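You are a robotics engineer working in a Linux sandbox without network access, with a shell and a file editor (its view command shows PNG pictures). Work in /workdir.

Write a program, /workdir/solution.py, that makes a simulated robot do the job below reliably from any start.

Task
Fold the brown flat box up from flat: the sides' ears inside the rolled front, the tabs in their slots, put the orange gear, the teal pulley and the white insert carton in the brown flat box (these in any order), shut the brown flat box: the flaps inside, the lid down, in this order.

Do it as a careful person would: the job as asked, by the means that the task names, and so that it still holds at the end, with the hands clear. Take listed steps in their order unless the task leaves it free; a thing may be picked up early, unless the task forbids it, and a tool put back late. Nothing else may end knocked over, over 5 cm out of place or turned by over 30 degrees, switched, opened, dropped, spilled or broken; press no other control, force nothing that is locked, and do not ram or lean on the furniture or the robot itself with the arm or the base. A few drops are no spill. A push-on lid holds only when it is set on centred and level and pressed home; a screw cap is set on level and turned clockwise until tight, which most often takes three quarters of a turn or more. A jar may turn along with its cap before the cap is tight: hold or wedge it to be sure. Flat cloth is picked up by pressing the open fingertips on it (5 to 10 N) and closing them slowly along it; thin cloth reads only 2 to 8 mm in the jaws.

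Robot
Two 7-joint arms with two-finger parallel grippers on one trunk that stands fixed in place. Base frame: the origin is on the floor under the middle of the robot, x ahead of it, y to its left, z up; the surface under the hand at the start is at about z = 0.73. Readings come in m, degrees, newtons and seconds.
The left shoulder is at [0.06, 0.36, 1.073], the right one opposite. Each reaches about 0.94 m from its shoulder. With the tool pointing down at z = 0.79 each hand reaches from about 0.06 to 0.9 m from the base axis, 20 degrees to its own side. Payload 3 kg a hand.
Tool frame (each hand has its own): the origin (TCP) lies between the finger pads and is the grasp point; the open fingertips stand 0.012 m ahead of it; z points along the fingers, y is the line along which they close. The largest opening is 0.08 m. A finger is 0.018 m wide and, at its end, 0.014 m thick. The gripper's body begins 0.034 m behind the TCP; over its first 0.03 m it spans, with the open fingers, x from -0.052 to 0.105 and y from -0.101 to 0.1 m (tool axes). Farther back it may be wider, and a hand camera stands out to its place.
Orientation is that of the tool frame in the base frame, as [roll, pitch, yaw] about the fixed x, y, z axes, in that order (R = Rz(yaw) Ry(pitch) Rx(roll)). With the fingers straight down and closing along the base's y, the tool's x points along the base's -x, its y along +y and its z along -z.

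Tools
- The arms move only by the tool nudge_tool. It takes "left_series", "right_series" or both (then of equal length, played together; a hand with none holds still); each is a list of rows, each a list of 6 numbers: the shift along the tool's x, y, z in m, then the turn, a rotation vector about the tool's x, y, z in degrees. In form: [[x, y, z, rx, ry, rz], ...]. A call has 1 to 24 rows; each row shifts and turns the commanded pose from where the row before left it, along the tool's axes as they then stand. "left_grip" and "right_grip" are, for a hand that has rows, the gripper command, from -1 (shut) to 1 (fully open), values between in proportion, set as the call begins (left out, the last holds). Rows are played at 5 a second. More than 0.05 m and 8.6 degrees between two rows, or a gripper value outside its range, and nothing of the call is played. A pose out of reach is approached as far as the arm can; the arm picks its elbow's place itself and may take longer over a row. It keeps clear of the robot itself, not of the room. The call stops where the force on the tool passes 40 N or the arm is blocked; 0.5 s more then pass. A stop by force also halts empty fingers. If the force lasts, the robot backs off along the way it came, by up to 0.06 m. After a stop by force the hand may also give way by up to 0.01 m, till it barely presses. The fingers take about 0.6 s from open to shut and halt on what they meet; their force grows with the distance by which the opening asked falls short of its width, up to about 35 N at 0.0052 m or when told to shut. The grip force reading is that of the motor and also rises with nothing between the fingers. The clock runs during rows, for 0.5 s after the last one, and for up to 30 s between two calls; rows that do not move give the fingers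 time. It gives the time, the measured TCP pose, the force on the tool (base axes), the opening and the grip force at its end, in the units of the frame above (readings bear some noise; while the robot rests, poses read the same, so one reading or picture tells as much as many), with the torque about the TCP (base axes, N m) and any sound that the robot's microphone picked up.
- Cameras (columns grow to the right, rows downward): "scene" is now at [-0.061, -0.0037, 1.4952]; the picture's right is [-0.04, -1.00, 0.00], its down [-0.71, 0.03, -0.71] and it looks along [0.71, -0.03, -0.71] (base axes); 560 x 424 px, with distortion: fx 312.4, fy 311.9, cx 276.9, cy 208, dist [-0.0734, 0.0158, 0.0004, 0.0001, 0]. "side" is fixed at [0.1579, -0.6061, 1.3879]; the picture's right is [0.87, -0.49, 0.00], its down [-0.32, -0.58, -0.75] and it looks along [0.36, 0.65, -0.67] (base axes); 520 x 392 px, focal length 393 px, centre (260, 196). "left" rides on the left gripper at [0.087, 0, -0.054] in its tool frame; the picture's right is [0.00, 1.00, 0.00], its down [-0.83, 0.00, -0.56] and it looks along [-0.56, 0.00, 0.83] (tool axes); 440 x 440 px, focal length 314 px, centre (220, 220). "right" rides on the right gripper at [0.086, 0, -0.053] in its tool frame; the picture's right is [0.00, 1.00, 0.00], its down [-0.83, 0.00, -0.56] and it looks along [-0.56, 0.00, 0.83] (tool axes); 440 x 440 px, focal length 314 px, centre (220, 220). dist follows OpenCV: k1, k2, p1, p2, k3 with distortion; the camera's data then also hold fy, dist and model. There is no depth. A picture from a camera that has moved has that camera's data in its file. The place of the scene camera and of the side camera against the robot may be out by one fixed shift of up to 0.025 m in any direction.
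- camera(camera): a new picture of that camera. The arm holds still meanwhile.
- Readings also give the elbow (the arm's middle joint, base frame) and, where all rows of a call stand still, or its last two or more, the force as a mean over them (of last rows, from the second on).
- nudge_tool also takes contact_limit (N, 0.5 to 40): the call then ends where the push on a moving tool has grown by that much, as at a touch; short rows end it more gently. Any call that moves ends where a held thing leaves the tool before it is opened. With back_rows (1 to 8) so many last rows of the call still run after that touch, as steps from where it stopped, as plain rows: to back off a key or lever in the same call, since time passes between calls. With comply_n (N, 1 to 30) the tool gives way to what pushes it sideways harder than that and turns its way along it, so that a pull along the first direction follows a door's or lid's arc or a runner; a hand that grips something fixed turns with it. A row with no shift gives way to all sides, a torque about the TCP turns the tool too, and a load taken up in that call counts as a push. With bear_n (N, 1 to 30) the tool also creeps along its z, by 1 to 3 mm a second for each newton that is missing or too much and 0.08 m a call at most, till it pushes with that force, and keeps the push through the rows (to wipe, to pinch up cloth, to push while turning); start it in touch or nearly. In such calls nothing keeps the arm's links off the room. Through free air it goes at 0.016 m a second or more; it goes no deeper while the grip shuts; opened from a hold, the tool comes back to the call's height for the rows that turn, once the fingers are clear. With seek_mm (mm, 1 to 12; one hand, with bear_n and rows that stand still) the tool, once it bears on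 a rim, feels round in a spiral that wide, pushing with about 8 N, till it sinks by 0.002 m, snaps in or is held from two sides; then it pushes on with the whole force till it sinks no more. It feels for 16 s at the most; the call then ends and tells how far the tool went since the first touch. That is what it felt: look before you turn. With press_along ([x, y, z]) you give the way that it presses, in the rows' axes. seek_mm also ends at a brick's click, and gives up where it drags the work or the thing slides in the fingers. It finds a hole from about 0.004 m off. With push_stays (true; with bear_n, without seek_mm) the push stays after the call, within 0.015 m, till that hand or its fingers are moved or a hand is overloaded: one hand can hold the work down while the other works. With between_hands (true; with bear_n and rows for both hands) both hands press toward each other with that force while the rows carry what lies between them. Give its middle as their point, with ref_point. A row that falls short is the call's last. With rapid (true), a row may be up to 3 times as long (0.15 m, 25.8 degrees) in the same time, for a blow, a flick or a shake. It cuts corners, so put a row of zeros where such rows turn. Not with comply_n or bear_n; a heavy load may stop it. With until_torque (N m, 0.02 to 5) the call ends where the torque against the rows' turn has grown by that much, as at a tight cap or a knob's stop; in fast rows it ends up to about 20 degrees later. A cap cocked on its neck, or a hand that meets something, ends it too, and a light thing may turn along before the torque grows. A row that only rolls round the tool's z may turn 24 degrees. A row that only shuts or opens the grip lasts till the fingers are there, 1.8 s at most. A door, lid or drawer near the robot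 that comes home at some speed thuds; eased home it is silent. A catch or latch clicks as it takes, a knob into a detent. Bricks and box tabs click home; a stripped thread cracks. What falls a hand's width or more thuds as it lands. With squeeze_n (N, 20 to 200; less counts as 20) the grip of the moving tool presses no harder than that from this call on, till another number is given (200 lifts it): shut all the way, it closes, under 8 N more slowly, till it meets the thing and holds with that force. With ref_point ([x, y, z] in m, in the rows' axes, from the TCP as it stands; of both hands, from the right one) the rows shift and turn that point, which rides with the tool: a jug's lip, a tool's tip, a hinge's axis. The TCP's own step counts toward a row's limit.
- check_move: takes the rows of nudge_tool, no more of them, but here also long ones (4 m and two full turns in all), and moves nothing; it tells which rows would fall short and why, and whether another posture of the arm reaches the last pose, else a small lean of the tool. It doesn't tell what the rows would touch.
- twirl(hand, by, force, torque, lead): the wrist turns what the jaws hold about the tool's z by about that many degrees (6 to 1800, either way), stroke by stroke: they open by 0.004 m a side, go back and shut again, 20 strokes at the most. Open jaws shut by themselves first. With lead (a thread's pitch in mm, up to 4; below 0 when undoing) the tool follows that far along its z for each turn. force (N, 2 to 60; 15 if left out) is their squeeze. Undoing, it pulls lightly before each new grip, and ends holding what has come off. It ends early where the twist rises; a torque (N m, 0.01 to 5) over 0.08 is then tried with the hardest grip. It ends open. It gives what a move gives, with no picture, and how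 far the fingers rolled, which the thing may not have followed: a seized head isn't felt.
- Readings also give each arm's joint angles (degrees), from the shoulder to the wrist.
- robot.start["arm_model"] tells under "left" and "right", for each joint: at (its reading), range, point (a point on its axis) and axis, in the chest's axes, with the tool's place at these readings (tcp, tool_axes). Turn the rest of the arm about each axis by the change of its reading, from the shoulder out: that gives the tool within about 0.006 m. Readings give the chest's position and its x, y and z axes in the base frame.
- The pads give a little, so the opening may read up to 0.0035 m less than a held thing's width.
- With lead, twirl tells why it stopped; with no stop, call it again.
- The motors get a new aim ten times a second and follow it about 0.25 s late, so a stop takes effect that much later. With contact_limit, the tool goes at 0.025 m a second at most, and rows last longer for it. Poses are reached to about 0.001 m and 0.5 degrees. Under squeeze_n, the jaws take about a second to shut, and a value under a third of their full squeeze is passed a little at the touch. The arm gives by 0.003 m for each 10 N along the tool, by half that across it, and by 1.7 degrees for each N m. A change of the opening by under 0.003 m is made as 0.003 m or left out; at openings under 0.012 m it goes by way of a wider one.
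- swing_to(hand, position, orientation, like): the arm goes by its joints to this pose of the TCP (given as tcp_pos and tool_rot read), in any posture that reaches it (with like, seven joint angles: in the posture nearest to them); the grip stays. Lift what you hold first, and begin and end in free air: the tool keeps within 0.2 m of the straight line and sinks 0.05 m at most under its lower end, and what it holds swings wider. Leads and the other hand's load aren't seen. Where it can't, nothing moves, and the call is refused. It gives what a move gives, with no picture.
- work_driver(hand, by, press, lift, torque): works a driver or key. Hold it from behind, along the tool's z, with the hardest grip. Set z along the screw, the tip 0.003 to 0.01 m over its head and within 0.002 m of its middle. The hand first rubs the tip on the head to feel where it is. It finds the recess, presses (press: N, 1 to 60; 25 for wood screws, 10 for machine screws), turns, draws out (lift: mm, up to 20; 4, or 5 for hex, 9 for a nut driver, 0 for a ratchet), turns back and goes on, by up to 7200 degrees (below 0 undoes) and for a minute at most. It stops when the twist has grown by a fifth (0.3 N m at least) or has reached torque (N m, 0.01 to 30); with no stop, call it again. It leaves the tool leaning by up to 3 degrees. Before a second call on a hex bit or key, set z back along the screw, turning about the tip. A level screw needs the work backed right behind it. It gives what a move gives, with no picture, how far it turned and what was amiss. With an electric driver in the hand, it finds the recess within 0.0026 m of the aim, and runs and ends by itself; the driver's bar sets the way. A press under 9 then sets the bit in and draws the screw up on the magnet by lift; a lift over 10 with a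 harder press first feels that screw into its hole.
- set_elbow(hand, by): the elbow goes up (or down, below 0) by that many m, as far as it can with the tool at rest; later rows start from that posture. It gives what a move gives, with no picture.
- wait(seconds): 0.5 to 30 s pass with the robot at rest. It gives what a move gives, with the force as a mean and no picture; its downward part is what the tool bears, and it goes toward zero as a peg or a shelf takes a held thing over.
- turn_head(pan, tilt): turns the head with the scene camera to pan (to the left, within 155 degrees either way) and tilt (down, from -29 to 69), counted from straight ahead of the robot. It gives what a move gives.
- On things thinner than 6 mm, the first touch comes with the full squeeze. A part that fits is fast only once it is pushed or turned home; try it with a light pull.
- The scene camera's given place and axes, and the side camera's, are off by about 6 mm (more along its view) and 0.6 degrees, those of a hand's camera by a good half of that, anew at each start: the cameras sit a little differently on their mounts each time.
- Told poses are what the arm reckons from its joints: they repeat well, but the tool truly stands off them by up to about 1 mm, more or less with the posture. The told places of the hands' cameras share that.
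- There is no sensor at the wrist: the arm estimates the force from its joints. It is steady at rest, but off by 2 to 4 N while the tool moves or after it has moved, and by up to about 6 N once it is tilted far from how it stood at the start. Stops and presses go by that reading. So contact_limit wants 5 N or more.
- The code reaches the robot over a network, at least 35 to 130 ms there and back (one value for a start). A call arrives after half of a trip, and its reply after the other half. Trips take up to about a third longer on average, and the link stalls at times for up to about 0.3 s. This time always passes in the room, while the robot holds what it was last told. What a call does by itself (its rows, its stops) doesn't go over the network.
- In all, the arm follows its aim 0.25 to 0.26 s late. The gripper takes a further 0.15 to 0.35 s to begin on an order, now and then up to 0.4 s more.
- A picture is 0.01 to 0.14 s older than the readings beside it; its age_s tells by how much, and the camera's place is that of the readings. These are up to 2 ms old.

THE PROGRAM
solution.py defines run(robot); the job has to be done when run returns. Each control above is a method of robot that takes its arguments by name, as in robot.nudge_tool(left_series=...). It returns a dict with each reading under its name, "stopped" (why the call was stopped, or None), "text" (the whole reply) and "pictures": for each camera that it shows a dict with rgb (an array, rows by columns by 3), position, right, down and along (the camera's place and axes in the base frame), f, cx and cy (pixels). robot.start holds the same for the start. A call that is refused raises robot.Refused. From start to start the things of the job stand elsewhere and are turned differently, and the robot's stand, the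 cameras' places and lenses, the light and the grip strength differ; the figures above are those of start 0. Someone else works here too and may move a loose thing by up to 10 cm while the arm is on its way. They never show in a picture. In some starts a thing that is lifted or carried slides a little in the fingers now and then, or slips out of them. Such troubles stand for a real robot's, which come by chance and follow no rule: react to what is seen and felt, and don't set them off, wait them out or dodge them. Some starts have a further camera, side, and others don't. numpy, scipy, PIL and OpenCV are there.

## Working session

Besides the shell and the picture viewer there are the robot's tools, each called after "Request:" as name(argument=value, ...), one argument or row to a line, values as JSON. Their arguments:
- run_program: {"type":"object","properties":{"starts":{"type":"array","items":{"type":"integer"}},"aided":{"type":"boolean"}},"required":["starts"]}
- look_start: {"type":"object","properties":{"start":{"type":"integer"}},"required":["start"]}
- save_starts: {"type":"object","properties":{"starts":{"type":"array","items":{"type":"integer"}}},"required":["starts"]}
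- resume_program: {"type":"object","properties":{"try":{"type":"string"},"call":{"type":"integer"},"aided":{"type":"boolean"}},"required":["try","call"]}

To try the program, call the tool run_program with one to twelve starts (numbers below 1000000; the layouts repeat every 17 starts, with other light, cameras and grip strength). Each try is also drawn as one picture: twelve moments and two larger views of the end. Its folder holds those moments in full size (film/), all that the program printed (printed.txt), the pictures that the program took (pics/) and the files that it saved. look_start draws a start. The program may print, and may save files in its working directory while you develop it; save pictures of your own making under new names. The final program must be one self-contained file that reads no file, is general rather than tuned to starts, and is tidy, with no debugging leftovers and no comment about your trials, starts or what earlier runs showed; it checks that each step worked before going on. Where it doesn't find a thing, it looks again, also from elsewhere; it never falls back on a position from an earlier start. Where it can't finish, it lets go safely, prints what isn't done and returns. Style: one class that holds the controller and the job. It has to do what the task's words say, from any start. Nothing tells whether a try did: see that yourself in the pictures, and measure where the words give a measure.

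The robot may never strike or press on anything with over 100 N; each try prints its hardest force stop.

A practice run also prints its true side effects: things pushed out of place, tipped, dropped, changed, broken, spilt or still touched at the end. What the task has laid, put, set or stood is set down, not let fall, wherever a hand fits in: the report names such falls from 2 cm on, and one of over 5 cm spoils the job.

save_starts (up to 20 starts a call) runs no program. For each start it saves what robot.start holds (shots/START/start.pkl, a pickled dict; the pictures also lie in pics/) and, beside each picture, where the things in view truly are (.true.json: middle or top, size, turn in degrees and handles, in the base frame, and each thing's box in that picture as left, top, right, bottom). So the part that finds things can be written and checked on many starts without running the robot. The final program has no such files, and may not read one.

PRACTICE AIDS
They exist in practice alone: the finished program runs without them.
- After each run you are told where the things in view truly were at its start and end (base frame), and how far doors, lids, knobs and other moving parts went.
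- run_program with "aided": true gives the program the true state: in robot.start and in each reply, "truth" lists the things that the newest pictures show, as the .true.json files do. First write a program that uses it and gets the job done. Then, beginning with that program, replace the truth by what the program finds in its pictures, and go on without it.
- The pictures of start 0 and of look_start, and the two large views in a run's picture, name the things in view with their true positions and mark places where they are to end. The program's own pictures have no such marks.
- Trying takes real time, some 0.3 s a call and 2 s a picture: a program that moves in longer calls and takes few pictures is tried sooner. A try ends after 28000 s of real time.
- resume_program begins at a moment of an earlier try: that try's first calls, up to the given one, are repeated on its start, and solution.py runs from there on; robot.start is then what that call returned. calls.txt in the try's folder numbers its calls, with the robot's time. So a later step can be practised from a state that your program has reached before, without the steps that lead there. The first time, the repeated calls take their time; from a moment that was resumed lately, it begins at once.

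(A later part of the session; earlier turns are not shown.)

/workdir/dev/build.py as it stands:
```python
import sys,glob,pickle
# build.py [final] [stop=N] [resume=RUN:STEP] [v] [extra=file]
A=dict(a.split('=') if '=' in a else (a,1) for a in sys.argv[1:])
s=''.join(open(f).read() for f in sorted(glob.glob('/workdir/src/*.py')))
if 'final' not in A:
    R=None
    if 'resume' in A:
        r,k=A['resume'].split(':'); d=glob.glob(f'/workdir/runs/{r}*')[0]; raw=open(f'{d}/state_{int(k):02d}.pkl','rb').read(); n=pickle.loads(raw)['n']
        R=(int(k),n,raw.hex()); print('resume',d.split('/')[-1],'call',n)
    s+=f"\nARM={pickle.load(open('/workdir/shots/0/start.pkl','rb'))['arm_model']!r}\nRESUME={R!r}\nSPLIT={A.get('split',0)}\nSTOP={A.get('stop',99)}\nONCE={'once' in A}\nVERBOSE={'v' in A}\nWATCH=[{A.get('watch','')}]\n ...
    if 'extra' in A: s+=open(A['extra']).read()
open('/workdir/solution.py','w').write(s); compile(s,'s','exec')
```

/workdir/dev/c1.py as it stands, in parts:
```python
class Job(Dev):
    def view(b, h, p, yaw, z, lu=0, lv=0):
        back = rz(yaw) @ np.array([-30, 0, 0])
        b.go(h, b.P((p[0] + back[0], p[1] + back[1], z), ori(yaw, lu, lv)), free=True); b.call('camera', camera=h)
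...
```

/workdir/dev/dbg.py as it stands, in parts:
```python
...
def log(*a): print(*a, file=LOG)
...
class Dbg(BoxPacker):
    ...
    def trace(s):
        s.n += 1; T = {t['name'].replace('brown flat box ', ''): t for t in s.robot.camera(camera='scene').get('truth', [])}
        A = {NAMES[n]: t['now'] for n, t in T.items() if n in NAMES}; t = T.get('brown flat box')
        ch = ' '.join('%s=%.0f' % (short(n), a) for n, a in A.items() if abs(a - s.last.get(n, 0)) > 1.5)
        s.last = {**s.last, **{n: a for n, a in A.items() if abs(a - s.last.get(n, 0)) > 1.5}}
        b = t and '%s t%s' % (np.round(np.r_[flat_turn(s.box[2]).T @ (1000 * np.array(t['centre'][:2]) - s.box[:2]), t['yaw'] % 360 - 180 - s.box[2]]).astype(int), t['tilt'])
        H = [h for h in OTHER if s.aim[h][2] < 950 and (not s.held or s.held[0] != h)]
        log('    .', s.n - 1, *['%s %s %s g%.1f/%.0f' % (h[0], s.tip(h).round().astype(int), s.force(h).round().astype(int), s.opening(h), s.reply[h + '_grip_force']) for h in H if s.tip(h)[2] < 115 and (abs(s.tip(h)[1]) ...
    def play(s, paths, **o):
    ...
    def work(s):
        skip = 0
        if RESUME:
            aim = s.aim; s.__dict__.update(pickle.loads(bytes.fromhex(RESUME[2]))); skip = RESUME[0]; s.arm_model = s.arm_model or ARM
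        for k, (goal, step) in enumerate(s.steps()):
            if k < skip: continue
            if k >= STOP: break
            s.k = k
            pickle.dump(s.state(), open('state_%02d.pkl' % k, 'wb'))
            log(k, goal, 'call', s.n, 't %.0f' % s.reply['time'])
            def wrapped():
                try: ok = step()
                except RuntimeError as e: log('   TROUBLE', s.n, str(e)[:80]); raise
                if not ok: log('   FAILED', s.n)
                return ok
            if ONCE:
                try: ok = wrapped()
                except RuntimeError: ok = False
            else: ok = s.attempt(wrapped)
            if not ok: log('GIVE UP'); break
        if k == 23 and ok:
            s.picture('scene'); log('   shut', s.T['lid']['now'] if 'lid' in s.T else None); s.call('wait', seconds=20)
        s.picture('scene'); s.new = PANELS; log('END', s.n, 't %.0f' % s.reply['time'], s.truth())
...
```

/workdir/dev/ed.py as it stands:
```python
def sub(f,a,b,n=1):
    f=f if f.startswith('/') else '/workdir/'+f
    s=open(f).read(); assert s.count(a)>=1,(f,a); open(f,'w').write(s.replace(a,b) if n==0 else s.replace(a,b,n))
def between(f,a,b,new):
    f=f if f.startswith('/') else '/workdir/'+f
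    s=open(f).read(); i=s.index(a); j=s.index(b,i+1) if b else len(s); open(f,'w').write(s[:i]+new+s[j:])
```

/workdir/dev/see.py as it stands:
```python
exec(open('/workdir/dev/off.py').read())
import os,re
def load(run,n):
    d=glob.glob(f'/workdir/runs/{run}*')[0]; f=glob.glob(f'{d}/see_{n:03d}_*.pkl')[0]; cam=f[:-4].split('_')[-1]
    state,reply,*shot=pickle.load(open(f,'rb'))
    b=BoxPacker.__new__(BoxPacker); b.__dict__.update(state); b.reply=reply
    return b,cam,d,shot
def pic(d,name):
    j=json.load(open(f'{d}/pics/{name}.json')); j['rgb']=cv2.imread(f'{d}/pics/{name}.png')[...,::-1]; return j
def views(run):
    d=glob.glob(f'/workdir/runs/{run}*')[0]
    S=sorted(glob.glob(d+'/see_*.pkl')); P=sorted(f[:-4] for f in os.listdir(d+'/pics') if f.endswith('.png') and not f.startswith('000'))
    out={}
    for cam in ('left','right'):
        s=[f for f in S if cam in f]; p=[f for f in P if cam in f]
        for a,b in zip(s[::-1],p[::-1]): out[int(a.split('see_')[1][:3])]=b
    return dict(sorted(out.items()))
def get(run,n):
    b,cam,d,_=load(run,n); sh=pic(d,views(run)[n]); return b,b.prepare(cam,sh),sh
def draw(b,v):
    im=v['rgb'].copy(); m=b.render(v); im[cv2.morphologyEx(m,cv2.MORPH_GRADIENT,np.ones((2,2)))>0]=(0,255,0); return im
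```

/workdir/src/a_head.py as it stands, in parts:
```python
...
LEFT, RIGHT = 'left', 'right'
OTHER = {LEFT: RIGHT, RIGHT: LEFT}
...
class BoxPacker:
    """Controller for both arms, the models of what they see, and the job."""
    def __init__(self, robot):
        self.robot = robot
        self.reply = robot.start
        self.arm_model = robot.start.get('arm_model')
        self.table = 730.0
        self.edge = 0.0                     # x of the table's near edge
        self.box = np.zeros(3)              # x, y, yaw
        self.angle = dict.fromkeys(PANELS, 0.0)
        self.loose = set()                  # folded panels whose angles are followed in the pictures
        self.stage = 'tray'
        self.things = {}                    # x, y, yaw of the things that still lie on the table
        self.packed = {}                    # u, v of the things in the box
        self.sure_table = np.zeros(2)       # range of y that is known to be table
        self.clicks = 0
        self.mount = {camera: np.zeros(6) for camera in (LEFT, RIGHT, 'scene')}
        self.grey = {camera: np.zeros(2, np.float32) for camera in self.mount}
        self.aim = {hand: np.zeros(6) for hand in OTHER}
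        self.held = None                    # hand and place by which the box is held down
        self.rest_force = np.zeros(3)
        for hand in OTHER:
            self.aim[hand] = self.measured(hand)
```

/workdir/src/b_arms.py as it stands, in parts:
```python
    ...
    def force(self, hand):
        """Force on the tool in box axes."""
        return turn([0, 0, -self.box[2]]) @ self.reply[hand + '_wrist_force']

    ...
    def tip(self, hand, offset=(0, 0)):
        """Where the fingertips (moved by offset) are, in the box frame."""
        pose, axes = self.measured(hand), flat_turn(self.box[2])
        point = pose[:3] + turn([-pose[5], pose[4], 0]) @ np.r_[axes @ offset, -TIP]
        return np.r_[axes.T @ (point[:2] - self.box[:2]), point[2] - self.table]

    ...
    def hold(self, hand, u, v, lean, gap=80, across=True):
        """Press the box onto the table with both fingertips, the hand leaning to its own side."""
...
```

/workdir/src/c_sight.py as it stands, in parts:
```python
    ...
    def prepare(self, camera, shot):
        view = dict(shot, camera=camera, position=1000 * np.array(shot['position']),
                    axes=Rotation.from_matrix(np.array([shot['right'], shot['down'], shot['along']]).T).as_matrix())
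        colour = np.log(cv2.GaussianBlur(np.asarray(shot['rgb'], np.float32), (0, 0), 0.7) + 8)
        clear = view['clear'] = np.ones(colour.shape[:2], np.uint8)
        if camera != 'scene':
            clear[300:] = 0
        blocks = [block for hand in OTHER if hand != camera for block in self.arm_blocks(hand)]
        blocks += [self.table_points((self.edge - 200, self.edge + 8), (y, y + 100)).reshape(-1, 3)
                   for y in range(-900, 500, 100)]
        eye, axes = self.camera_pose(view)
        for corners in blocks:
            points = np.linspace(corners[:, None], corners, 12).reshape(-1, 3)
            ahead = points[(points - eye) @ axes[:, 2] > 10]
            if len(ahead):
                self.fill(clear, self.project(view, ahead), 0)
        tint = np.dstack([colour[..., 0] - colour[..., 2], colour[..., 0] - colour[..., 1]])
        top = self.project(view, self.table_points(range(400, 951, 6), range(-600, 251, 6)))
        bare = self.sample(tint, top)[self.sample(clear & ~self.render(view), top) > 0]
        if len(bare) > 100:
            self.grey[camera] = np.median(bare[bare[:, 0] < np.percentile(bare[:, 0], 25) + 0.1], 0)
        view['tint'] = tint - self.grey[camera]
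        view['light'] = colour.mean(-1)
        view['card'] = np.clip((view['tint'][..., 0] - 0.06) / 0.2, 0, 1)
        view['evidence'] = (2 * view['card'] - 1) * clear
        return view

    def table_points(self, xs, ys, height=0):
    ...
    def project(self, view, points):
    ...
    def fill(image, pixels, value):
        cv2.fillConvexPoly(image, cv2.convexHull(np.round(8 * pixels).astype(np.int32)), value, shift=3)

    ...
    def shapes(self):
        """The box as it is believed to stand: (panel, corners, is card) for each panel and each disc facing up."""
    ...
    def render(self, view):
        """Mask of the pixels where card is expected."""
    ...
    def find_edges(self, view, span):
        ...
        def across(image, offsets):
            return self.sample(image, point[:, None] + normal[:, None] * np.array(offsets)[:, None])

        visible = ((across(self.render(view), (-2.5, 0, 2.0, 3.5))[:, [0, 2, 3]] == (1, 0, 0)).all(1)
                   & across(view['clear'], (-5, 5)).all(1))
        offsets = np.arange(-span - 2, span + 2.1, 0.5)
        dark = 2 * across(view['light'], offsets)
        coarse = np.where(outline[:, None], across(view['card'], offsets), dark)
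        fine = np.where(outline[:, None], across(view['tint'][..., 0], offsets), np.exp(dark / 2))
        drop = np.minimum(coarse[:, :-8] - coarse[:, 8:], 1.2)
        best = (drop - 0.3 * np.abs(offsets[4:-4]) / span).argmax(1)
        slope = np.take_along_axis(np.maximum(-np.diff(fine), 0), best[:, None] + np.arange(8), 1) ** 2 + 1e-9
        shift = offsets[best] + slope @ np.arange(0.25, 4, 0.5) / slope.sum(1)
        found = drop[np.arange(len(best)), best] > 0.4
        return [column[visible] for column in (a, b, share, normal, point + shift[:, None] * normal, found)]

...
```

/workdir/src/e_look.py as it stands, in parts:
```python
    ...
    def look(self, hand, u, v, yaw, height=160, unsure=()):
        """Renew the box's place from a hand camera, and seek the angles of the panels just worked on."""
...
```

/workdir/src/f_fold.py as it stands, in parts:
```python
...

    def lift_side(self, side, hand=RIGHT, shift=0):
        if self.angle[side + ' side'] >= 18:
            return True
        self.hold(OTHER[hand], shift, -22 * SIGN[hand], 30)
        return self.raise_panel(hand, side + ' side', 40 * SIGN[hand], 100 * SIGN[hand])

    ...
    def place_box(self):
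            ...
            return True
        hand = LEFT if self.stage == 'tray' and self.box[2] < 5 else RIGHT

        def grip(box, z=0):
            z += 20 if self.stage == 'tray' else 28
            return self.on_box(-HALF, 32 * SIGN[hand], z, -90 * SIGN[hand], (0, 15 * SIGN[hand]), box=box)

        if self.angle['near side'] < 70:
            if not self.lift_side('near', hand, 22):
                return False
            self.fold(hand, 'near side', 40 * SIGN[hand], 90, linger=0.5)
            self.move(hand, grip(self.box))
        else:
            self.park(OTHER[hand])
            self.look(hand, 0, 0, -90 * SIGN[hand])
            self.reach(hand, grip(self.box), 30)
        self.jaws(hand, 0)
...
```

View /tmp/a.png

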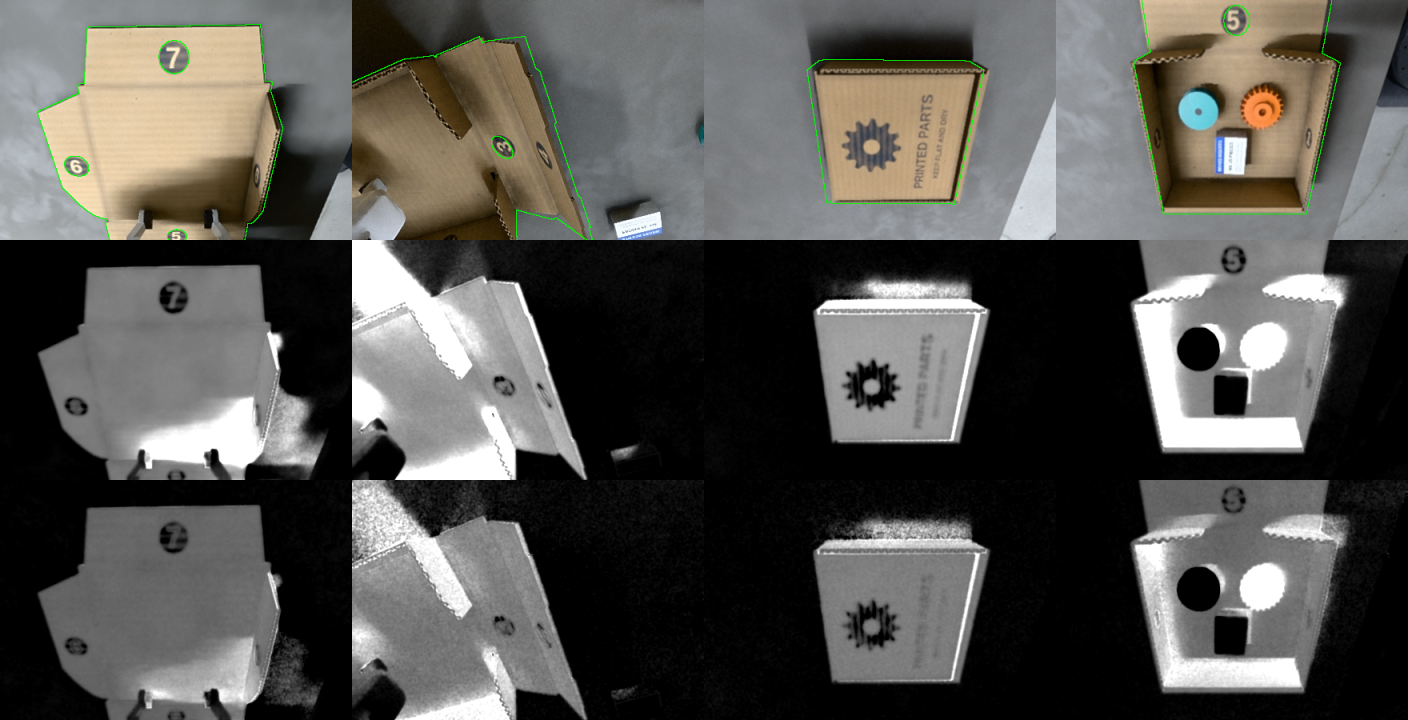

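```bash
cd /workdir; cat > dev/looks.py <<'E'
exec(open('/workdir/dev/see.py').read())
SH={'BA':'back','LI':'lid','FL':'flap','FR':'front','RI':'rim','iw':'inner wall','ns':'near side','fs':'far side','nw':'near wing','fw':'far wing','nbe':'near back ear','fbe':'far back ear','nfe':'near front ear','ffe':'far front ear'}
def looks(*pre):
    for p in pre:
        for d in sorted(glob.glob(f'/workdir/runs/{p}*')):
            run=d.split('/')[-1]; V=views(run); L=open(d+'/log.txt').read().split('\n')
            for i,l in enumerate(L):
                m=re.match(r'\s+look (\d+) . [\d. ]+\[(.*?)\] err \[(.*?)\](.*)',l)
                if not m: continue
                n=int(m[1]); box=np.array(m[2].split(),float)-np.array(m[3].split(),float)
                ang={SH[a]:float(t) for a,t in re.findall(r'(\w+) -?\d+/(-?\d+)',m[4])}
                b,cam,_,_=load(run,n); yield run,n,b,cam,(lambda d=d,x=V[n]:pic(d,x)),box,ang
E
python3 - <<'E'
exec(open('dev/looks.py').read())
H=np.zeros((2,30,30))
for run,n,b,cam,sh,box,ang in looks('060_start1','065'):
    b.box=box; b.angle.update(ang); v=b.prepare(cam,sh()); m=b.render(v)
    full=np.zeros_like(m)
    for name,c,card in b.shapes(): b.fill(full,b.project(v,c),1)
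    K=np.ones((11,11),np.uint8); ins=(cv2.erode(m,K)&v['clear'])>0; out=(cv2.erode(1-full,K)&v['clear'])>0
    if out.sum()<3000: continue
    ref=np.median(v['light'][out]); near=cv2.dilate(full,np.ones((81,81),np.uint8))>0; edge=cv2.erode(full,np.ones((81,81),np.uint8))==0
    for k,s in enumerate((ins&edge,out&near)): H[k]+=np.histogram2d(v['light'][s]-ref,v['tint'][...,0][s],(np.linspace(-2,1,31),np.linspace(-.1,1.4,31)))[0]
np.save('/tmp/H.npy',H)
print('      '+' '.join('%2d'%(10*t) if i%2==0 else '  ' for i,t in enumerate(np.linspace(-.1,1.4,31)[:-1].round(2))))
for i,l in enumerate(np.linspace(-2,1,31)[:-1]):
    t=H[:,i].sum(0)
    if t.sum()>500: print('%5.1f '%l+' '.join('%2d'%min(9,10*H[0,i,j]/t[j]) if t[j]>150 else ' .' for j in range(30)),' %5d %5d'%(H[0,i].sum()/1000,H[1,i].sum()/1000))
E
```

```text
      -1     0     1     2     3     4     5     6     7     8     9    10    11    12    13   
 -2.0  .  .  .  .  .  0  0  0  0  0  0  0  0  0  0  0  0  0  0  0  0  1  2  4  7  9  9  9  9  9     14    22
 -1.9  0  .  .  .  1  0  0  0  0  0  0  0  0  0  0  0  0  0  0  0  0  1  3  6  8  9  9  9  9  9     16    20
 -1.8  1  1  3  1  1  0  0  1  1  1  0  0  0  0  0  0  0  0  0  1  2  4  7  9  9  9  9  9  9  9     20    20
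 -1.7  1  1  1  1  0  1  1  1  1  0  0  0  0  0  0  0  0  1  3  6  8  9  9  9  9  9  9  9  9  9     27    18
 -1.6  1  1  0  0  1  1  1  0  0  0  0  0  1  1  1  2  3  7  9  9  9  9  9  9  9  9  9  9  9  9     35    21
 -1.5  0  0  0  1  1  0  0  0  0  0  1  1  2  4  6  8  9  9  9  9  9  9  9  9  9  9  9  9  9  9     45    23
 -1.4  1  0  0  1  1  0  0  0  1  1  2  4  7  9  9  9  9  9  9  9  9  9  9  9  9  9  9  9  9  9     57    23
 -1.3  0  0  0  0  0  0  0  1  1  2  7  9  9  9  9  9  9  9  9  9  9  9  9  9  9  9  9  9  9  9     73    28
 -1.2  0  0  0  0  0  0  1  2  4  9  9  9  9  9  9  9  9  9  9  9  9  9  9  9  9  9  9  9  9  9     89    31
 -1.1  0  0  0  0  0  0  1  5  9  9  9  9  9  9  9  9  9  9  9  9  9  9  9  9  9  9  9  9  9  9    106    39
 -1.0  0  0  0  0  0  1  3  9  9  9  9  9  9  9  9  9  9  9  9  9  9  9  9  9  9  9  9  9  9  9    123    50
 -0.9  0  0  0  0  0  2  9  9  9  9  9  9  9  9  9  9  9  9  9  9  9  9  9  9  9  9  9  9  9  9    146    59
 -0.8  1  0  0  0  1  5  9  9  9  9  9  9  9  9  9  9  9  9  9  9  9  9  9  9  9  9  9  9  9  .    167    73
 -0.7  1  0  0  0  2  9  9  9  9  9  9  9  9  9  9  9  9  9  9  9  9  9  9  9  9  9  .  .  .  .    179    98
 -0.6  3  0  0  0  4  9  9  9  9  9  9  9  9  9  9  9  9  9  9  9  9  9  9  9  .  .  .  .  .  .    203   134
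 -0.5  3  0  0  1  8  9  9  9  9  9  9  9  9  9  9  9  9  9  9  9  9  .  .  .  .  .  .  .  .  .    244   166
 -0.4  1  0  0  3  9  9  9  9  9  9  9  9  9  9  9  9  9  9  9  9  .  .  .  .  .  .  .  .  .  .    283   207
 -0.3  0  0  0  2  9  9  9  9  9  9  9  9  9  9  9  9  9  9  .  .  .  .  .  .  .  .  .  .  .  .    305   324
 -0.2  0  0  0  1  8  9  9  9  9  9  9  9  9  9  9  9  9  .  .  .  .  .  .  .  .  .  .  .  .  .    351   648
 -0.1  0  0  0  1  4  7  9  9  9  9  9  9  9  9  .  .  .  .  .  .  .  .  .  .  .  .  .  0  .  .    464  1944
  0.0  0  0  0  2  5  5  8  9  9  9  9  9  9  .  .  .  .  .  .  .  .  .  .  .  .  .  .  .  .  .    591  2015
  0.1  .  0  0  .  .  7  8  9  9  9  9  9  .  .  .  .  .  .  .  .  .  .  .  .  .  .  .  .  .  .   1045   459
  0.2  .  0  0  .  .  9  8  9  9  9  9  9  .  .  .  .  .  .  .  .  .  .  .  .  .  .  .  .  .  .   1803   105
  0.3  .  0  0  .  .  .  9  9  9  9  9  .  .  .  .  .  .  .  .  .  .  .  .  .  .  .  .  .  .  .    768    13
  0.4  .  0  .  .  .  .  9  9  9  9  .  .  .  .  .  .  .  .  .  .  .  .  .  .  .  .  .  .  .  .    132     0
  0.5  .  .  .  .  .  .  .  9  9  .  .  .  .  .  .  .  .  .  .  .  .  .  .  .  .  .  .  .  .  .      0     0
```

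```bash
cd /workdir; cat > dev/reg.py <<'E'
exec(open('/workdir/dev/looks.py').read())
E=[]; 
for run,n,b,cam,sh,box,ang in looks(*sys.argv[1:]):
    b.grey={k:np.r_[g,0,0][:len(BoxPacker.__init__.__code__.co_consts and NG*[0])].astype(np.float32) for k,g in b.grey.items()}
    v=b.prepare(cam,sh()); b.peer_at_box=lambda *a: v; new=list(b.new); qs=[]
    if 'lid' in new: continue
    fit=b.fit; b.fit=lambda *a: (qs.append(fit(*a)) or qs[-1])
    try: b.look(cam,0,0,0,unsure=new)
    except RuntimeError as e: print(run,n,e)
    e=b.box-box; bend=lambda A:{**A,'inner wall':A['inner wall']+A['rim']}
    T=bend({**b.angle,**ang}); A=bend(b.angle); da={k:round(A[k]-T[k]) for k in new if k in ang}; q=max(qs)[0]
    E.append([*np.abs(e),q,max([abs(x) for x in da.values()]+[0])])
    if np.abs(e[:2]).max()>3.2 or q<.75 or E[-1][-1]>6: print(run,n,'%.2f'%q,e,da)
E=np.array(E); np.set_printoptions(precision=2); print(len(E),E.mean(0),np.sqrt((E**2).mean(0)))
E
sed -i 's/^E=\[\]; /E=[]; NG=3 if "colour.mean(-1)])" in src else 2/' dev/reg.py
python3 dev/reg.py 060_start1 065 > /tmp/old.txt; tail -12 /tmp/old.txt
python3 - <<'E'
exec(open('/workdir/dev/ed.py').read())
C='src/c_sight.py'
sub(C,"colour[..., 0] - colour[..., 1]])","colour[..., 0] - colour[..., 1], colour.mean(-1)])")
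between(C,"        view['tint'] = tint - self.grey[camera]","        view['evidence']","""        view['tint'] = tint - self.grey[camera]
        view['light'] = view['tint'][..., 2].copy()
        shadow = np.interp(view['light'], (-2, -1.4, -1, -0.7), (1.04, 0.34, 0.08, 0))     # lit by the card alone
        view['brown'] = view['tint'][..., 0] - shadow.astype(np.float32)
        view['card'] = np.clip((view['brown'] - 0.06) / 0.2, 0, 1)
""")
sub(C,"across(view['tint'][..., 0], offsets), np.exp","across(view['brown'], offsets), np.exp")
sub('src/a_head.py',"np.zeros(2, np.float32) for camera","np.zeros(3, np.float32) for camera")
E
echo NEW; python3 dev/reg.py 060_start1 065
```

```text
065_start2 251 0.69 [-1.8  0.8 -0.3] {'front': 0, 'inner wall': 3}
065_start2 410 0.81 [-0.1  1.1 -0.1] {'near wing': -28}
065_start2 412 0.82 [-0.5  1.  -0.1] {'near wing': -28}
065_start2 420 0.81 [-0.   0.5 -0.2] {'near wing': -33}
065_start2 422 0.81 [-0.2  0.6 -0.2] {'near wing': -29}
065_start2 430 0.82 [-0.4  0.6 -0.1] {'near wing': -30}
065_start4 50 0.98 [ 0.5  0.5 -0.4] {'near side': 8}
065_start4 75 0.99 [ 0.8  3.3 -0.1] {}
065_start4 91 0.97 [ 0.7  3.7 -0.6] {'far side': 0}
065_start4 240 0.84 [ 0.   3.2 -0.3] {}
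065_start4 400 0.92 [ 1.7  3.8 -0.1] {'flap': -3}
266 [0.95 1.14 0.37 0.94 1.62] [1.2  1.4  0.47 0.95 4.95]
NEW
Still running in the background as job /tmp/bash_jobs.1000/2ab3d0da8ddb (pid 8471).
```

```bash
cd /workdir; sed -n '/NEW/,$p' /tmp/bash_jobs.1000/2ab3d0da8ddb/stdout; cat /tmp/bash_jobs.1000/2ab3d0da8ddb/stderr; sed -i "s/s.arm_model = s.arm_model or ARM/s.arm_model = s.arm_model or ARM; s.grey = {k: np.r_[g, 4.6][:3].astype(np.float32) for k, g in s.grey.items()}/" dev/dbg.py; python3 dev/build.py resume=065_start2:2 stop=3 watch=2 split=3 once v
```

```text
NEW
060_start10 178 1.00 [-0.7 -1.2  0.6] {'rim': 12, 'inner wall': 0}
060_start10 214 0.79 [ 3.4 -1.3  0.7] {}
060_start10 223 0.89 [ 4.  -1.1  0.7] {}
060_start10 278 0.96 [ 4.1 -0.8  0.9] {}
060_start12 309 0.99 [-1.5  0.7  0.7] {'near wing': 19}
060_start14 178 1.00 [-0.2  0.9 -0.2] {'rim': 15, 'inner wall': -1}
060_start15 176 1.00 [0.4 0.8 0.1] {'rim': 7, 'inner wall': 0}
065_start1 406 0.99 [-1.2  3.3  0.7] {'flap': -3}
065_start10 213 1.00 [ 0.9 -1.2  0.1] {'inner wall': 10}
065_start2 244 1.00 [-1.2  1.6 -0.2] {'inner wall': 22}
065_start4 75 0.99 [ 0.9  3.3 -0.1] {}
065_start4 91 0.98 [ 0.7  3.8 -0.6] {'far side': 0}
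065_start4 400 0.99 [ 1.8  3.4 -0.1] {'flap': -2}
266 [0.93 1.15 0.37 0.98 0.96] [1.18 1.4  0.46 0.98 2.58]
resume 065_start2 call 29
```

Request:
resume_program(
  try="065_start2",
  call=29,
  aided=true,
)

```text
start 2: the program ran to its end; ended at 148 s after 114 calls; force stops 0; side effects: none; picture: runs/066_start2/film.png
truly, at the start (base frame, m): brown flat box middle [0.66, -0.072, 0.731], turned -168.0 degrees; orange gear middle [0.536, 0.185, 0.741], turned 68.0 degrees; brown flat box inside top [0.661, -0.074, 0.733], turned -168.0 degrees; teal pulley middle [0.641, 0.248, 0.74], turned 120.0 degrees; white insert carton middle [0.786, 0.248, 0.74], turned -97.0 degrees; brown flat box right side middle [0.551, -0.095, 0.731], turned to 0.0 degrees (shut 90.0, open 0.0); brown flat box right back ear middle [0.574, -0.204, 0.731], turned to 0.0 degrees (shut 90.0, open 0.0); brown flat box inner wall middle [0.626, 0.094, 0.731], turned to -0.0 degrees (shut 90.0, open 0.0); brown flat box right front ear middle [0.528, 0.015, 0.731], turned to -0.0 degrees (shut 90.0, open 0.0); brown flat box wall top middle [0.631, 0.066, 0.731], turned to -0.0 degrees (shut 90.0, open 0.0); brown flat box back wall middle [0.683, -0.182, 0.731], turned to -0.0 degrees (shut 90.0, open 0.0); brown flat box right lid wing middle [0.606, -0.311, 0.731], turned to 0.0 degrees (shut 90.0, open 0.0); brown flat box front wall middle [0.637, 0.038, 0.731], turned to -0.0 degrees (shut 90.0, open 0.0); brown flat box lid middle [0.705, -0.286, 0.731], turned to 0.0 degrees (shut 90.0, open 0.0); brown flat box left front ear middle [0.747, 0.061, 0.731], turned to -0.0 degrees (shut 90.0, open 0.0); brown flat box left side middle [0.77, -0.049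, 0.731], turned to 0.0 degrees (shut 90.0, open 0.0)
truly, at the end (base frame, m): brown flat box middle [0.664, -0.073, 0.732], turned 179.0 degrees; orange gear middle [0.536, 0.185, 0.741], turned 68.0 degrees; brown flat box inside top [0.664, -0.075, 0.733], turned 179.0 degrees; teal pulley middle [0.641, 0.248, 0.74], turned 120.0 degrees; white insert carton middle [0.786, 0.248, 0.74], turned -97.0 degrees; brown flat box lid flap middle [0.659, -0.395, 0.732], turned to 0.0 degrees (shut 90.0, open 0.0); brown flat box right lid wing middle [0.559, -0.294, 0.732], turned to 0.0 degrees (shut 90.0, open 0.0); brown flat box lid middle [0.661, -0.292, 0.731], turned to 0.0 degrees (shut 90.0, open 0.0); brown flat box right back ear middle [0.56, -0.183, 0.751], turned to 0.0 degrees (shut 90.0, open 0.0); brown flat box left lid wing middle [0.762, -0.297, 0.732], turned to 0.3 degrees (shut 90.0, open 0.0); brown flat box right front ear middle [0.563, 0.041, 0.751], turned to 0.0 degrees (shut 90.0, open 0.0); brown flat box inner wall middle [0.666, 0.097, 0.732], turned to -0.0 degrees (shut 90.0, open 0.0); brown flat box back wall middle [0.662, -0.185, 0.732], turned to -0.0 degrees (shut 90.0, open 0.0)
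truly, parts that move: brown flat box right side turns from 90 (shut) to 0 (open) degrees: 0 at the start, 0 to 89.9 on the way, 51.3 at the end; brown flat box right back ear turns from 90 (shut) to 0 (open) degrees: 0 at the start, 0 to 0 on the way, 0 at the end; brown flat box inner wall turns from 90 (shut) to 0 (open) degrees: -0 at the start, -0 to -0 on the way, -0 at the end; brown flat box right front ear turns from 90 (shut) to 0 (open) degrees: -0 at the start, -0 to -0 on the way, 0 at the end; brown flat box wall top turns from 90 (shut) to 0 (open) degrees: -0 at the start, -0 to -0 on the way, -0 at the end; brown flat box back wall turns from 90 (shut) to 0 (open) degrees: -0 at the start, -0 to -0 on the way, -0 at the end; brown flat box right lid wing turns from 90 (shut) to 0 (open) degrees: 0 at the start, 0 to 0 on the way, 0 at the end; brown flat box front wall turns from 90 (shut) to 0 (open) degrees: -0 at the start, -0 to -0 on the way, 0 at the end
```

```bash
cd /workdir; cut -c1-190 runs/066_start2/log.txt | head -40; sed -n 36,43p runs/065_start2/calls.txt | cut -c1-160
```

```text
2 the blank brought within reach call 29 t 63
   plan [660.7 -71.1  11.4] -> [650. -70.   0.] edge 448
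    . 30 l [23 22 82] [ 1 -1 -2] g79.9/0 [-1 -1  1] t0 
    . 32 l [22 22 12] [ 1 -2 -1] g79.9/0 [-1 -1  1] t0 
    . 34 l [23 22  7] [0 0 4] g79.9/0 [ 0 -1  1] t0 
    . 36 l [23 22  7] [-3  2 15] g79.9/0 [ 0 -1  1] t0 
    . 38 l [23 22  7] [-2  0 21] g79.9/0 [ 0 -1  1] t0 
    . 40 l [23 22  7] [ 0 -1 24] g79.9/0 [ 0 -1  1] t0 
   press 41 [22.7 22.1  7.1] [-1.2  0.8 25.1]
   look 43 r 0.99 [660.6 -69.8  11.3] err [-0.4  2.2 -0.7] 
    . 44 r [-102  -32   81] [-1  0  0] g79.9/0 [ 0 -2  1] t0 
    . 46 r [-103  -31   14] [0 1 1] g79.9/0 [ 0 -2  1] t0 
    . 48 r [-103  -33    5] [ 0 -1  8] g79.9/0 [ 0 -2  1] t0 
    . 50 r [-98 -33   5] [-10  -3   2] g79.9/0 [ 0 -2  1] t0 
    . 52 r [-98 -33   5] [-10  -3   3] g79.9/1 [ 0 -2  1] t0 
    . 54 r [-98 -33   5] [-10  -3   3] g79.9/0 [ 0 -2  1] t0 
   press 55 [22.6 20.8  7.1] [ 5.6 -0.4 24.6]
    . 56 r [-97 -33   5] [-15  -5   3] g80.2/0 [ 1 -2  1] t0 
    . 58 r [-96 -33   7] [-14  -3  -1] g80.2/0 [ 1 -2  1] t0 ns=2
    . 60 r [-96 -34  10] [-14  -3  -2] g80.2/0 [ 1 -2  1] t0 ns=5
    . 62 r [-95 -34  13] [-14  -3  -2] g80.2/0 [ 1 -2  1] t0 ns=10
    . 64 r [-95 -34  16] [-14  -5  -3] g80.2/0 [ 1 -2  1] t0 ns=13
    . 66 r [-94 -34  18] [-14  -5  -3] g80.2/0 [ 1 -2  1] t0 ns=16
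    . 68 r [-93 -34  22] [-15  -4  -2] g80.2/0 [ 1 -2  1] t0 ns=20
    . 70 r [-91 -34  26] [-16  -5   0] g80.2/0 [ 1 -2  1] t0 ns=24
    . 72 r [-90 -34  29] [-16  -6   2] g80.2/0 [ 1 -2  1] t0 ns=29
    . 74 r [-106  -32   29] [ 1  0 -1] g79.9/0 [ 1 -2  1] t0 ns=8
    . 76 r [-107  -33    8] [1 0 1] g79.9/0 [ 1 -2  1] t0 
    . 78 r [-96 -32   6] [-1 -1 -1] g79.9/0 [ 1 -2  1] t0 
    . 80 r [-95 -32   5] [-14  -3   2] g80.2/0 [ 1 -2  1] t0 
    . 82 r [-94 -32  11] [-11   0   0] g79.9/0 [ 1 -2  1] t0 ns=15
    . 84 r [-93 -32  16] [-9  1 -1] g79.9/0 [ 1 -2  1] t0 ns=22
    . 86 r [-90 -32  22] [-9  0  0] g79.9/0 [ 1 -2  1] t0 ns=28
    . 88 r [-88 -32  27] [-8  1 -1] g79.9/0 [ 1 -2  1] t0 ns=34
    . 90 r [-84 -32  32] [-5  0 -2] g79.9/0 [ 1 -2  1] t0 ns=42
    . 92 r [-79 -32  37] [-6  0 -1] g79.9/0 [ 1 -2  1] t0 ns=50
    . 94 r [-75 -32  41] [-6  0 -1] g79.9/0 [ 1 -2  1] t0 ns=56
    . 96 r [-69 -32  44] [-6  1 -1] g79.9/0 [ 1 -2  2] t0 ns=64
    . 98 r [-105  -32   44] [ 0 -1  0] g79.9/0 [ 1 -2  1] t0 ns=29
    . 100 r [-108  -46   81] [ 0  0 -1] g79.9/0 [ 1 -2  1] t0 
36 74.7 s camera
37 76.9 s nudge_tool
38 77.8 s nudge_tool
39 79.0 s nudge_tool
40 80.2 s nudge_tool
41 81.0 s nudge_tool
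42 82.4 s nudge_tool
43 86.3 s nudge_tool
```

```bash
cd /workdir; python3 - <<'E'
exec(open('/workdir/dev/ed.py').read())
sub('dev/dbg.py',"or s.k != 12)], b, ch)","or s.k != 12)], b, ch, *(['H', s.force(s.held[0]).round().astype(int), s.tip(s.held[0])] if s.held else []))")
E
grep -E "^(42|43|66|67) " runs/065_start2/joints.txt; sed -n '1,3p' runs/065_start2/printed.txt; python3 dev/build.py resume=065_start2:2 stop=3 watch=2 split=12 once v
```

```text
42 2 [[-10.8, 73.1, 46.9, 89.0, -45.0, 21.2, -33.7], [-43.4, 70.1, 57.8, 118.0, -66.6, 35.2, -47.7]]
43 2 [[-10.8, 72.7, 46.7, 89.3, -44.9, 21.1, -33.2], [-44.0, 69.1, 59.2, 118.3, -65.0, 35.9, -48.1]]
66 2 [[-9.4, 71.4, 44.7, 89.5, -41.5, 19.4, -34.3], [-42.4, 69.4, 57.2, 117.4, -64.1, 34.7, -50.7]]
67 2 [[-9.4, 71.2, 44.6, 89.5, -41.3, 19.5, -34.1], [-42.2, 69.5, 57.3, 116.9, -63.7, 35.1, -51.2]]
Trouble: stopped in row 17 (left hand): the force on the tool passed its limit at 40 N (the readings are from after the stop); the commanded pose is now the measured one
Trouble: stopped in row 4 (left hand): the force on the tool passed its limit at 40 N (the readings are from after the stop); the commanded pose is now the measured one
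resume 065_start2 call 29
```

Request:
resume_program(
  try="065_start2",
  call=29,
  aided=true,
)

```text
start 2: the program ran to its end; ended at 90 s after 33 calls; force stops 1, the hardest at 40 N; side effects: parts box is still touched; picture: runs/067_start2/film.png
truly, at the start (base frame, m): brown flat box middle [0.66, -0.072, 0.731], turned -168.0 degrees; orange gear middle [0.536, 0.185, 0.741], turned 68.0 degrees; brown flat box inside top [0.661, -0.074, 0.733], turned -168.0 degrees; teal pulley middle [0.641, 0.248, 0.74], turned 120.0 degrees; white insert carton middle [0.786, 0.248, 0.74], turned -97.0 degrees; brown flat box right side middle [0.551, -0.095, 0.731], turned to 0.0 degrees (shut 90.0, open 0.0); brown flat box right back ear middle [0.574, -0.204, 0.731], turned to 0.0 degrees (shut 90.0, open 0.0); brown flat box inner wall middle [0.626, 0.094, 0.731], turned to -0.0 degrees (shut 90.0, open 0.0); brown flat box right front ear middle [0.528, 0.015, 0.731], turned to -0.0 degrees (shut 90.0, open 0.0); brown flat box wall top middle [0.631, 0.066, 0.731], turned to -0.0 degrees (shut 90.0, open 0.0); brown flat box back wall middle [0.683, -0.182, 0.731], turned to -0.0 degrees (shut 90.0, open 0.0); brown flat box right lid wing middle [0.606, -0.311, 0.731], turned to 0.0 degrees (shut 90.0, open 0.0); brown flat box front wall middle [0.637, 0.038, 0.731], turned to -0.0 degrees (shut 90.0, open 0.0); brown flat box lid middle [0.705, -0.286, 0.731], turned to 0.0 degrees (shut 90.0, open 0.0); brown flat box left front ear middle [0.747, 0.061, 0.731], turned to -0.0 degrees (shut 90.0, open 0.0); brown flat box left side middle [0.77, -0.049, 0.731], turned to 0.0 degrees (shut 90.0, open 0.0)
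truly, at the end (base frame, m): brown flat box middle [0.664, -0.069, 0.731], turned -167.0 degrees; orange gear middle [0.536, 0.185, 0.741], turned 68.0 degrees; brown flat box inside top [0.665, -0.071, 0.733], turned -167.0 degrees; teal pulley middle [0.641, 0.248, 0.74], turned 120.0 degrees; white insert carton middle [0.786, 0.248, 0.74], turned -97.0 degrees; brown flat box right side middle [0.555, -0.095, 0.733], turned to 3.0 degrees (shut 90.0, open 0.0); brown flat box right back ear middle [0.581, -0.204, 0.733], turned to 0.0 degrees (shut 90.0, open 0.0); brown flat box front wall middle [0.638, 0.04, 0.732], turned to 0.1 degrees (shut 90.0, open 0.0); brown flat box left side middle [0.773, -0.043, 0.732], turned to 0.0 degrees (shut 90.0, open 0.0); brown flat box wall top middle [0.632, 0.068, 0.732], turned to -0.0 degrees (shut 90.0, open 0.0); brown flat box left front ear middle [0.747, 0.066, 0.732], turned to 0.0 degrees (shut 90.0, open 0.0); brown flat box back wall middle [0.69, -0.178, 0.731], turned to 0.0 degrees (shut 90.0, open 0.0); brown flat box inner wall middle [0.625, 0.096, 0.732], turned to -0.0 degrees (shut 90.0, open 0.0); brown flat box right front ear middle [0.529, 0.014, 0.733], turned to 0.0 degrees (shut 90.0, open 0.0); brown flat box left back ear middle [0.799, -0.152, 0.732], turned to 0.0 degrees (shut 90.0, open 0.0); brown flat box right lid wing middle [0.617, -0.309, 0.732], turned to 0.0 degrees (shut 90.0, open 0.0)
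truly, parts that move: brown flat box right side turns from 90 (shut) to 0 (open) degrees: 0 at the start, 0 to 13 on the way, 3 at the end; brown flat box right back ear turns from 90 (shut) to 0 (open) degrees: 0 at the start, 0 to 0 on the way, 0 at the end; brown flat box inner wall turns from 90 (shut) to 0 (open) degrees: -0 at the start, -0 to -0 on the way, -0 at the end; brown flat box right front ear turns from 90 (shut) to 0 (open) degrees: -0 at the start, -0 to -0 on the way, 0 at the end; brown flat box wall top turns from 90 (shut) to 0 (open) degrees: -0 at the start, -0 to -0 on the way, -0 at the end; brown flat box back wall turns from 90 (shut) to 0 (open) degrees: -0 at the start, -0 to -0 on the way, 0 at the end; brown flat box right lid wing turns from 90 (shut) to 0 (open) degrees: 0 at the start, 0 to 0 on the way, 0 at the end; brown flat box front wall turns from 90 (shut) to 0 (open) degrees: -0 at the start, -0 to 0.1 on the way, 0.1 at the end
```

```bash
cd /workdir; cut -c1-220 runs/067_start2/log.txt | sed -n 9,28p
```

```text
    . 42 l [23 22  7] [-2  1 26] g79.9/0 [ 0 -1  1] t0 
   press 43 [22.5 21.8  7. ] [-2.8  2.4 27.5]
   look 45 r 0.99 [661.3 -70.2  11.3] err [ 0.3  1.8 -0.7] 
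    . 46 r [-102  -31   81] [ 0 -1 -1] g79.9/0 [-1 -2  1] t0  H [-3  2 27] [21.8 21.   7. ]
    . 48 r [-104  -32   13] [0 0 0] g79.9/0 [-1 -2  1] t0  H [-3  2 27] [21.8 21.   7. ]
    . 50 r [-102  -32    6] [ 1 -1  2] g79.9/0 [-1 -2  1] t0  H [-2  2 26] [21.8 21.   7. ]
    . 52 r [-97 -32   5] [-8 -2  0] g79.9/0 [ 0 -2  1] t0  H [ 0  2 25] [22.9 21.4  7.1]
    . 54 r [-97 -32   5] [-9 -2  0] g79.9/0 [ 0 -2  1] t0  H [ 7 -4 23] [23.  21.3  7.1]
   press 55 [23.  21.3  7.1] [ 6.9 -2.4 24.3]
    . 56 r [-95 -32   5] [-12  -3   1] g79.9/0 [2 0 2] t0  H [ 7  1 23] [22.5 23.   7.1]
    . 58 r [-94 -32  17] [-13  -3  -1] g80.2/1 [2 0 2] t0 ns=13 H [ 7  1 23] [22.6 23.1  7.1]
   STOP 60 stopped in row 8 (left hand): the force on the tool passed its limit at 40 N (the readings are from after the  [23.7 23.2  7.3] [ 2.2 -1.1 -0.2] [-91.1 -32.8  21.8] [ 0.8 -0.1 -1.6]
    . 60 r [-91 -33  22] [ 1  0 -2] g79.9/0 [3 1 2] t0 ns=3 H [ 2 -1  0] [23.7 23.2  7.3]
   TROUBLE 61 stopped in row 8 (left hand): the force on the tool passed its limit at 40 N (th
GIVE UP
END 62 t 90 err [-2.7 -1.2 -1.7] ns 0/3 nbe 0/0 FR 0/0 fs 0/0 RI 0/-0 ffe 0/0 BA 0/0 iw 0/-0 nfe 0/0 fbe 0/0 nw 0/0
```

```bash
cd /workdir; python3 - <<'E'
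exec(open('/workdir/dev/ed.py').read())
sub('src/f_fold.py',"def lift_side(self, side, hand=RIGHT, shift=0):","def lift_side(self, side, hand=RIGHT):")
sub('src/f_fold.py',"self.hold(OTHER[hand], shift, -22","self.hold(OTHER[hand], 0, -22")
sub('src/f_fold.py',"self.lift_side('near', hand, 22)","self.lift_side('near', hand)")
E
python3 dev/build.py resume=065_start2:2 stop=3 watch=2 split=12 once v
```

```text
resume 065_start2 call 29
```

Request:
resume_program(
  try="065_start2",
  call=29,
  aided=true,
)

```text
start 2: the program ran to its end; ended at 119 s after 65 calls; force stops 0; side effects: parts box is still touched; parts box right side is still touched; picture: runs/068_start2/film.png
truly, at the start (base frame, m): brown flat box middle [0.66, -0.072, 0.731], turned -168.0 degrees; orange gear middle [0.536, 0.185, 0.741], turned 68.0 degrees; brown flat box inside top [0.661, -0.074, 0.733], turned -168.0 degrees; teal pulley middle [0.641, 0.248, 0.74], turned 120.0 degrees; white insert carton middle [0.786, 0.248, 0.74], turned -97.0 degrees; brown flat box right side middle [0.551, -0.095, 0.731], turned to 0.0 degrees (shut 90.0, open 0.0); brown flat box right back ear middle [0.574, -0.204, 0.731], turned to 0.0 degrees (shut 90.0, open 0.0); brown flat box inner wall middle [0.626, 0.094, 0.731], turned to -0.0 degrees (shut 90.0, open 0.0); brown flat box right front ear middle [0.528, 0.015, 0.731], turned to -0.0 degrees (shut 90.0, open 0.0); brown flat box wall top middle [0.631, 0.066, 0.731], turned to -0.0 degrees (shut 90.0, open 0.0); brown flat box back wall middle [0.683, -0.182, 0.731], turned to -0.0 degrees (shut 90.0, open 0.0); brown flat box right lid wing middle [0.606, -0.311, 0.731], turned to 0.0 degrees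 (shut 90.0, open 0.0); brown flat box front wall middle [0.637, 0.038, 0.731], turned to -0.0 degrees (shut 90.0, open 0.0); brown flat box lid middle [0.705, -0.286, 0.731], turned to 0.0 degrees (shut 90.0, open 0.0); brown flat box left front ear middle [0.747, 0.061, 0.731], turned to -0.0 degrees (shut 90.0, open 0.0); brown flat box left side middle [0.77, -0.049, 0.731], turned to 0.0 degrees (shut 90.0, open 0.0)
truly, at the end (base frame, m): brown flat box middle [0.665, -0.066, 0.731], turned -164.0 degrees; orange gear middle [0.536, 0.185, 0.741], turned 68.0 degrees; brown flat box inside top [0.665, -0.067, 0.733], turned -164.0 degrees; teal pulley middle [0.641, 0.248, 0.74], turned 120.0 degrees; white insert carton middle [0.786, 0.248, 0.74], turned -97.0 degrees; brown flat box right side middle [0.575, -0.091, 0.756], turned to 73.6 degrees (shut 90.0, open 0.0); brown flat box right back ear middle [0.605, -0.198, 0.756], turned to 0.0 degrees (shut 90.0, open 0.0); brown flat box front wall middle [0.635, 0.043, 0.732], turned to 0.0 degrees (shut 90.0, open 0.0); brown flat box wall top middle [0.627, 0.07, 0.732], turned to -0.0 degrees (shut 90.0, open 0.0); brown flat box left side middle [0.773, -0.036, 0.732], turned to 0.0 degrees (shut 90.0, open 0.0); brown flat box right front ear middle [0.545, 0.018, 0.756], turned to 0.0 degrees (shut 90.0, open 0.0); brown flat box back wall middle [0.695, -0.174, 0.731], turned to 0.0 degrees (shut 90.0, open 0.0); brown flat box left front ear middle [0.743, 0.073, 0.732], turned to 0.0 degrees (shut 90.0, open 0.0); brown flat box inner wall middle [0.62, 0.098, 0.732], turned to -0.0 degrees (shut 90.0, open 0.0); brown flat box left back ear middle [0.803, -0.143, 0.732], turned to 0.0 degrees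 (shut 90.0, open 0.0); brown flat box right lid wing middle [0.626, -0.307, 0.732], turned to 0.0 degrees (shut 90.0, open 0.0)
truly, parts that move: brown flat box right side turns from 90 (shut) to 0 (open) degrees: 0 at the start, 0 to 74.5 on the way, 73.6 at the end; brown flat box right back ear turns from 90 (shut) to 0 (open) degrees: 0 at the start, 0 to 0 on the way, 0 at the end; brown flat box inner wall turns from 90 (shut) to 0 (open) degrees: -0 at the start, -0 to -0 on the way, -0 at the end; brown flat box right front ear turns from 90 (shut) to 0 (open) degrees: -0 at the start, -0 to -0 on the way, 0 at the end; brown flat box wall top turns from 90 (shut) to 0 (open) degrees: -0 at the start, -0 to -0 on the way, -0 at the end; brown flat box back wall turns from 90 (shut) to 0 (open) degrees: -0 at the start, -0 to -0 on the way, 0 at the end; brown flat box right lid wing turns from 90 (shut) to 0 (open) degrees: 0 at the start, 0 to 0 on the way, 0 at the end; brown flat box front wall turns from 90 (shut) to 0 (open) degrees: -0 at the start, -0 to -0 on the way, 0 at the end
```

```bash
cd /workdir; cut -c1-220 runs/068_start2/log.txt | sed -n 12,36p; python3 dev/clr.py 068 60
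```

```text
    . 46 r [-104  -32   13] [0 0 0] g79.9/0 [ 0 -2  1] t0  H [ 0 -1 24] [ 0.1 20.5  7.1]
    . 48 r [-103  -33    5] [ 0 -2  5] g79.9/0 [ 0 -2  1] t0  H [ 0 -2 24] [ 0.1 20.5  7.1]
    . 50 r [-98 -33   5] [-9 -3  2] g79.9/0 [ 0 -2  1] t0  H [ 0 -2 24] [ 0.2 20.5  7.1]
    . 52 r [-98 -33   5] [-9 -3  2] g79.9/1 [ 0 -2  1] t0  H [ 7 -6 22] [ 0.1 20.6  7.1]
    . 54 r [-98 -33   5] [-9 -4  2] g79.9/0 [ 0 -2  1] t0  H [ 6  0 26] [ 0.2 20.6  7.1]
   press 55 [ 0.2 20.6  7.1] [ 5.1  1.8 27. ]
    . 56 r [-97 -33   5] [-15  -5   1] g80.2/0 [ 1 -1  1] t0  H [ 8 -2 25] [ 0.7 21.1  7.1]
    . 58 r [-94 -33  16] [-14  -3  -2] g80.2/0 [2 0 1] t0 ns=13 H [ 7  1 25] [ 1.2 21.5  6.9]
    . 60 r [-89 -32  29] [-15  -3   1] g80.2/0 [2 0 1] t0 ns=28 H [ 7  1 25] [ 1.3 21.5  6.9]
    . 62 r [-106  -32   30] [ 1  0 -1] g79.9/0 [2 0 1] t0 ns=8 H [ 6  2 25] [ 1.3 21.5  6.9]
    . 64 r [-106  -33    8] [-1  0 -1] g79.9/0 [2 0 1] t0  H [ 6  1 26] [ 1.3 21.5  6.9]
    . 66 r [-96 -32   5] [-2  0  2] g79.9/0 [2 0 1] t0  H [ 6  1 26] [ 1.3 21.5  6.9]
    . 68 r [-95 -32   5] [-11   0   2] g79.9/0 [2 0 1] t0  H [ 7  1 25] [ 1.2 21.5  6.9]
    . 70 r [-88 -32  26] [-5  1 -1] g79.9/0 [2 0 1] t0 ns=33 H [ 7  1 25] [ 1.3 21.5  6.9]
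    . 72 r [-71 -32  44] [-3  1 -3] g79.9/0 [2 0 1] t0 ns=61 H [ 6  1 26] [ 1.3 21.4  6.9]
    . 74 r [-106  -32   45] [0 0 0] g79.9/0 [2 0 1] t0 ns=28 H [ 6  2 25] [ 1.3 21.4  6.9]
    . 76 r [-108  -47   81] [-1 -1 -2] g79.9/0 [2 0 1] t0  H [ 7  1 25] [ 1.2 21.4  6.9]
   look 79 r 0.99 [661.6 -69.3  12.2] err [-0.4  0.7  0.2] ns 38/28
    . 80 r [-106  -32   81] [ 0 -1  1] g79.9/0 [ 0 -1  0] t0  H [ 6  2 25] [-0.  21.   6.9]
    . 82 r [-107  -32    8] [-1  0 -1] g79.9/0 [ 0 -1  0] t0  H [ 6  0 25] [-0.  20.9  6.9]
    . 84 r [-53 -32  45] [-21  -5  -4] g80.2/0 [7 3 4] t0 ns=74 H [14  0 22] [ 4.7 22.8  7.2]
    . 86 r [-53 -32  45] [-21  -5  -4] g80.2/0 [7 3 4] t0  H [14  0 22] [ 4.7 22.9  7.1]
    . 88 r [-87 -32  25] [ 1  0 -2] g79.9/0 [4 3 4] t0 ns=38 H [ 8  5 23] [ 1.7 23.   6.9]
    . 90 r [-88 -32  20] [ 0 -2  0] g79.9/0 [4 2 4] t0  H [ 8  3 24] [ 1.2 22.5  6.9]
    . 92 r [-90 -31  20] [-8 -1  2] g8.5/27 [4 2 4] t0 ns=74 H [ 9  2 23] [ 1.3 22.5  6.9]
068_start2 2:28 hand-hand@92
```

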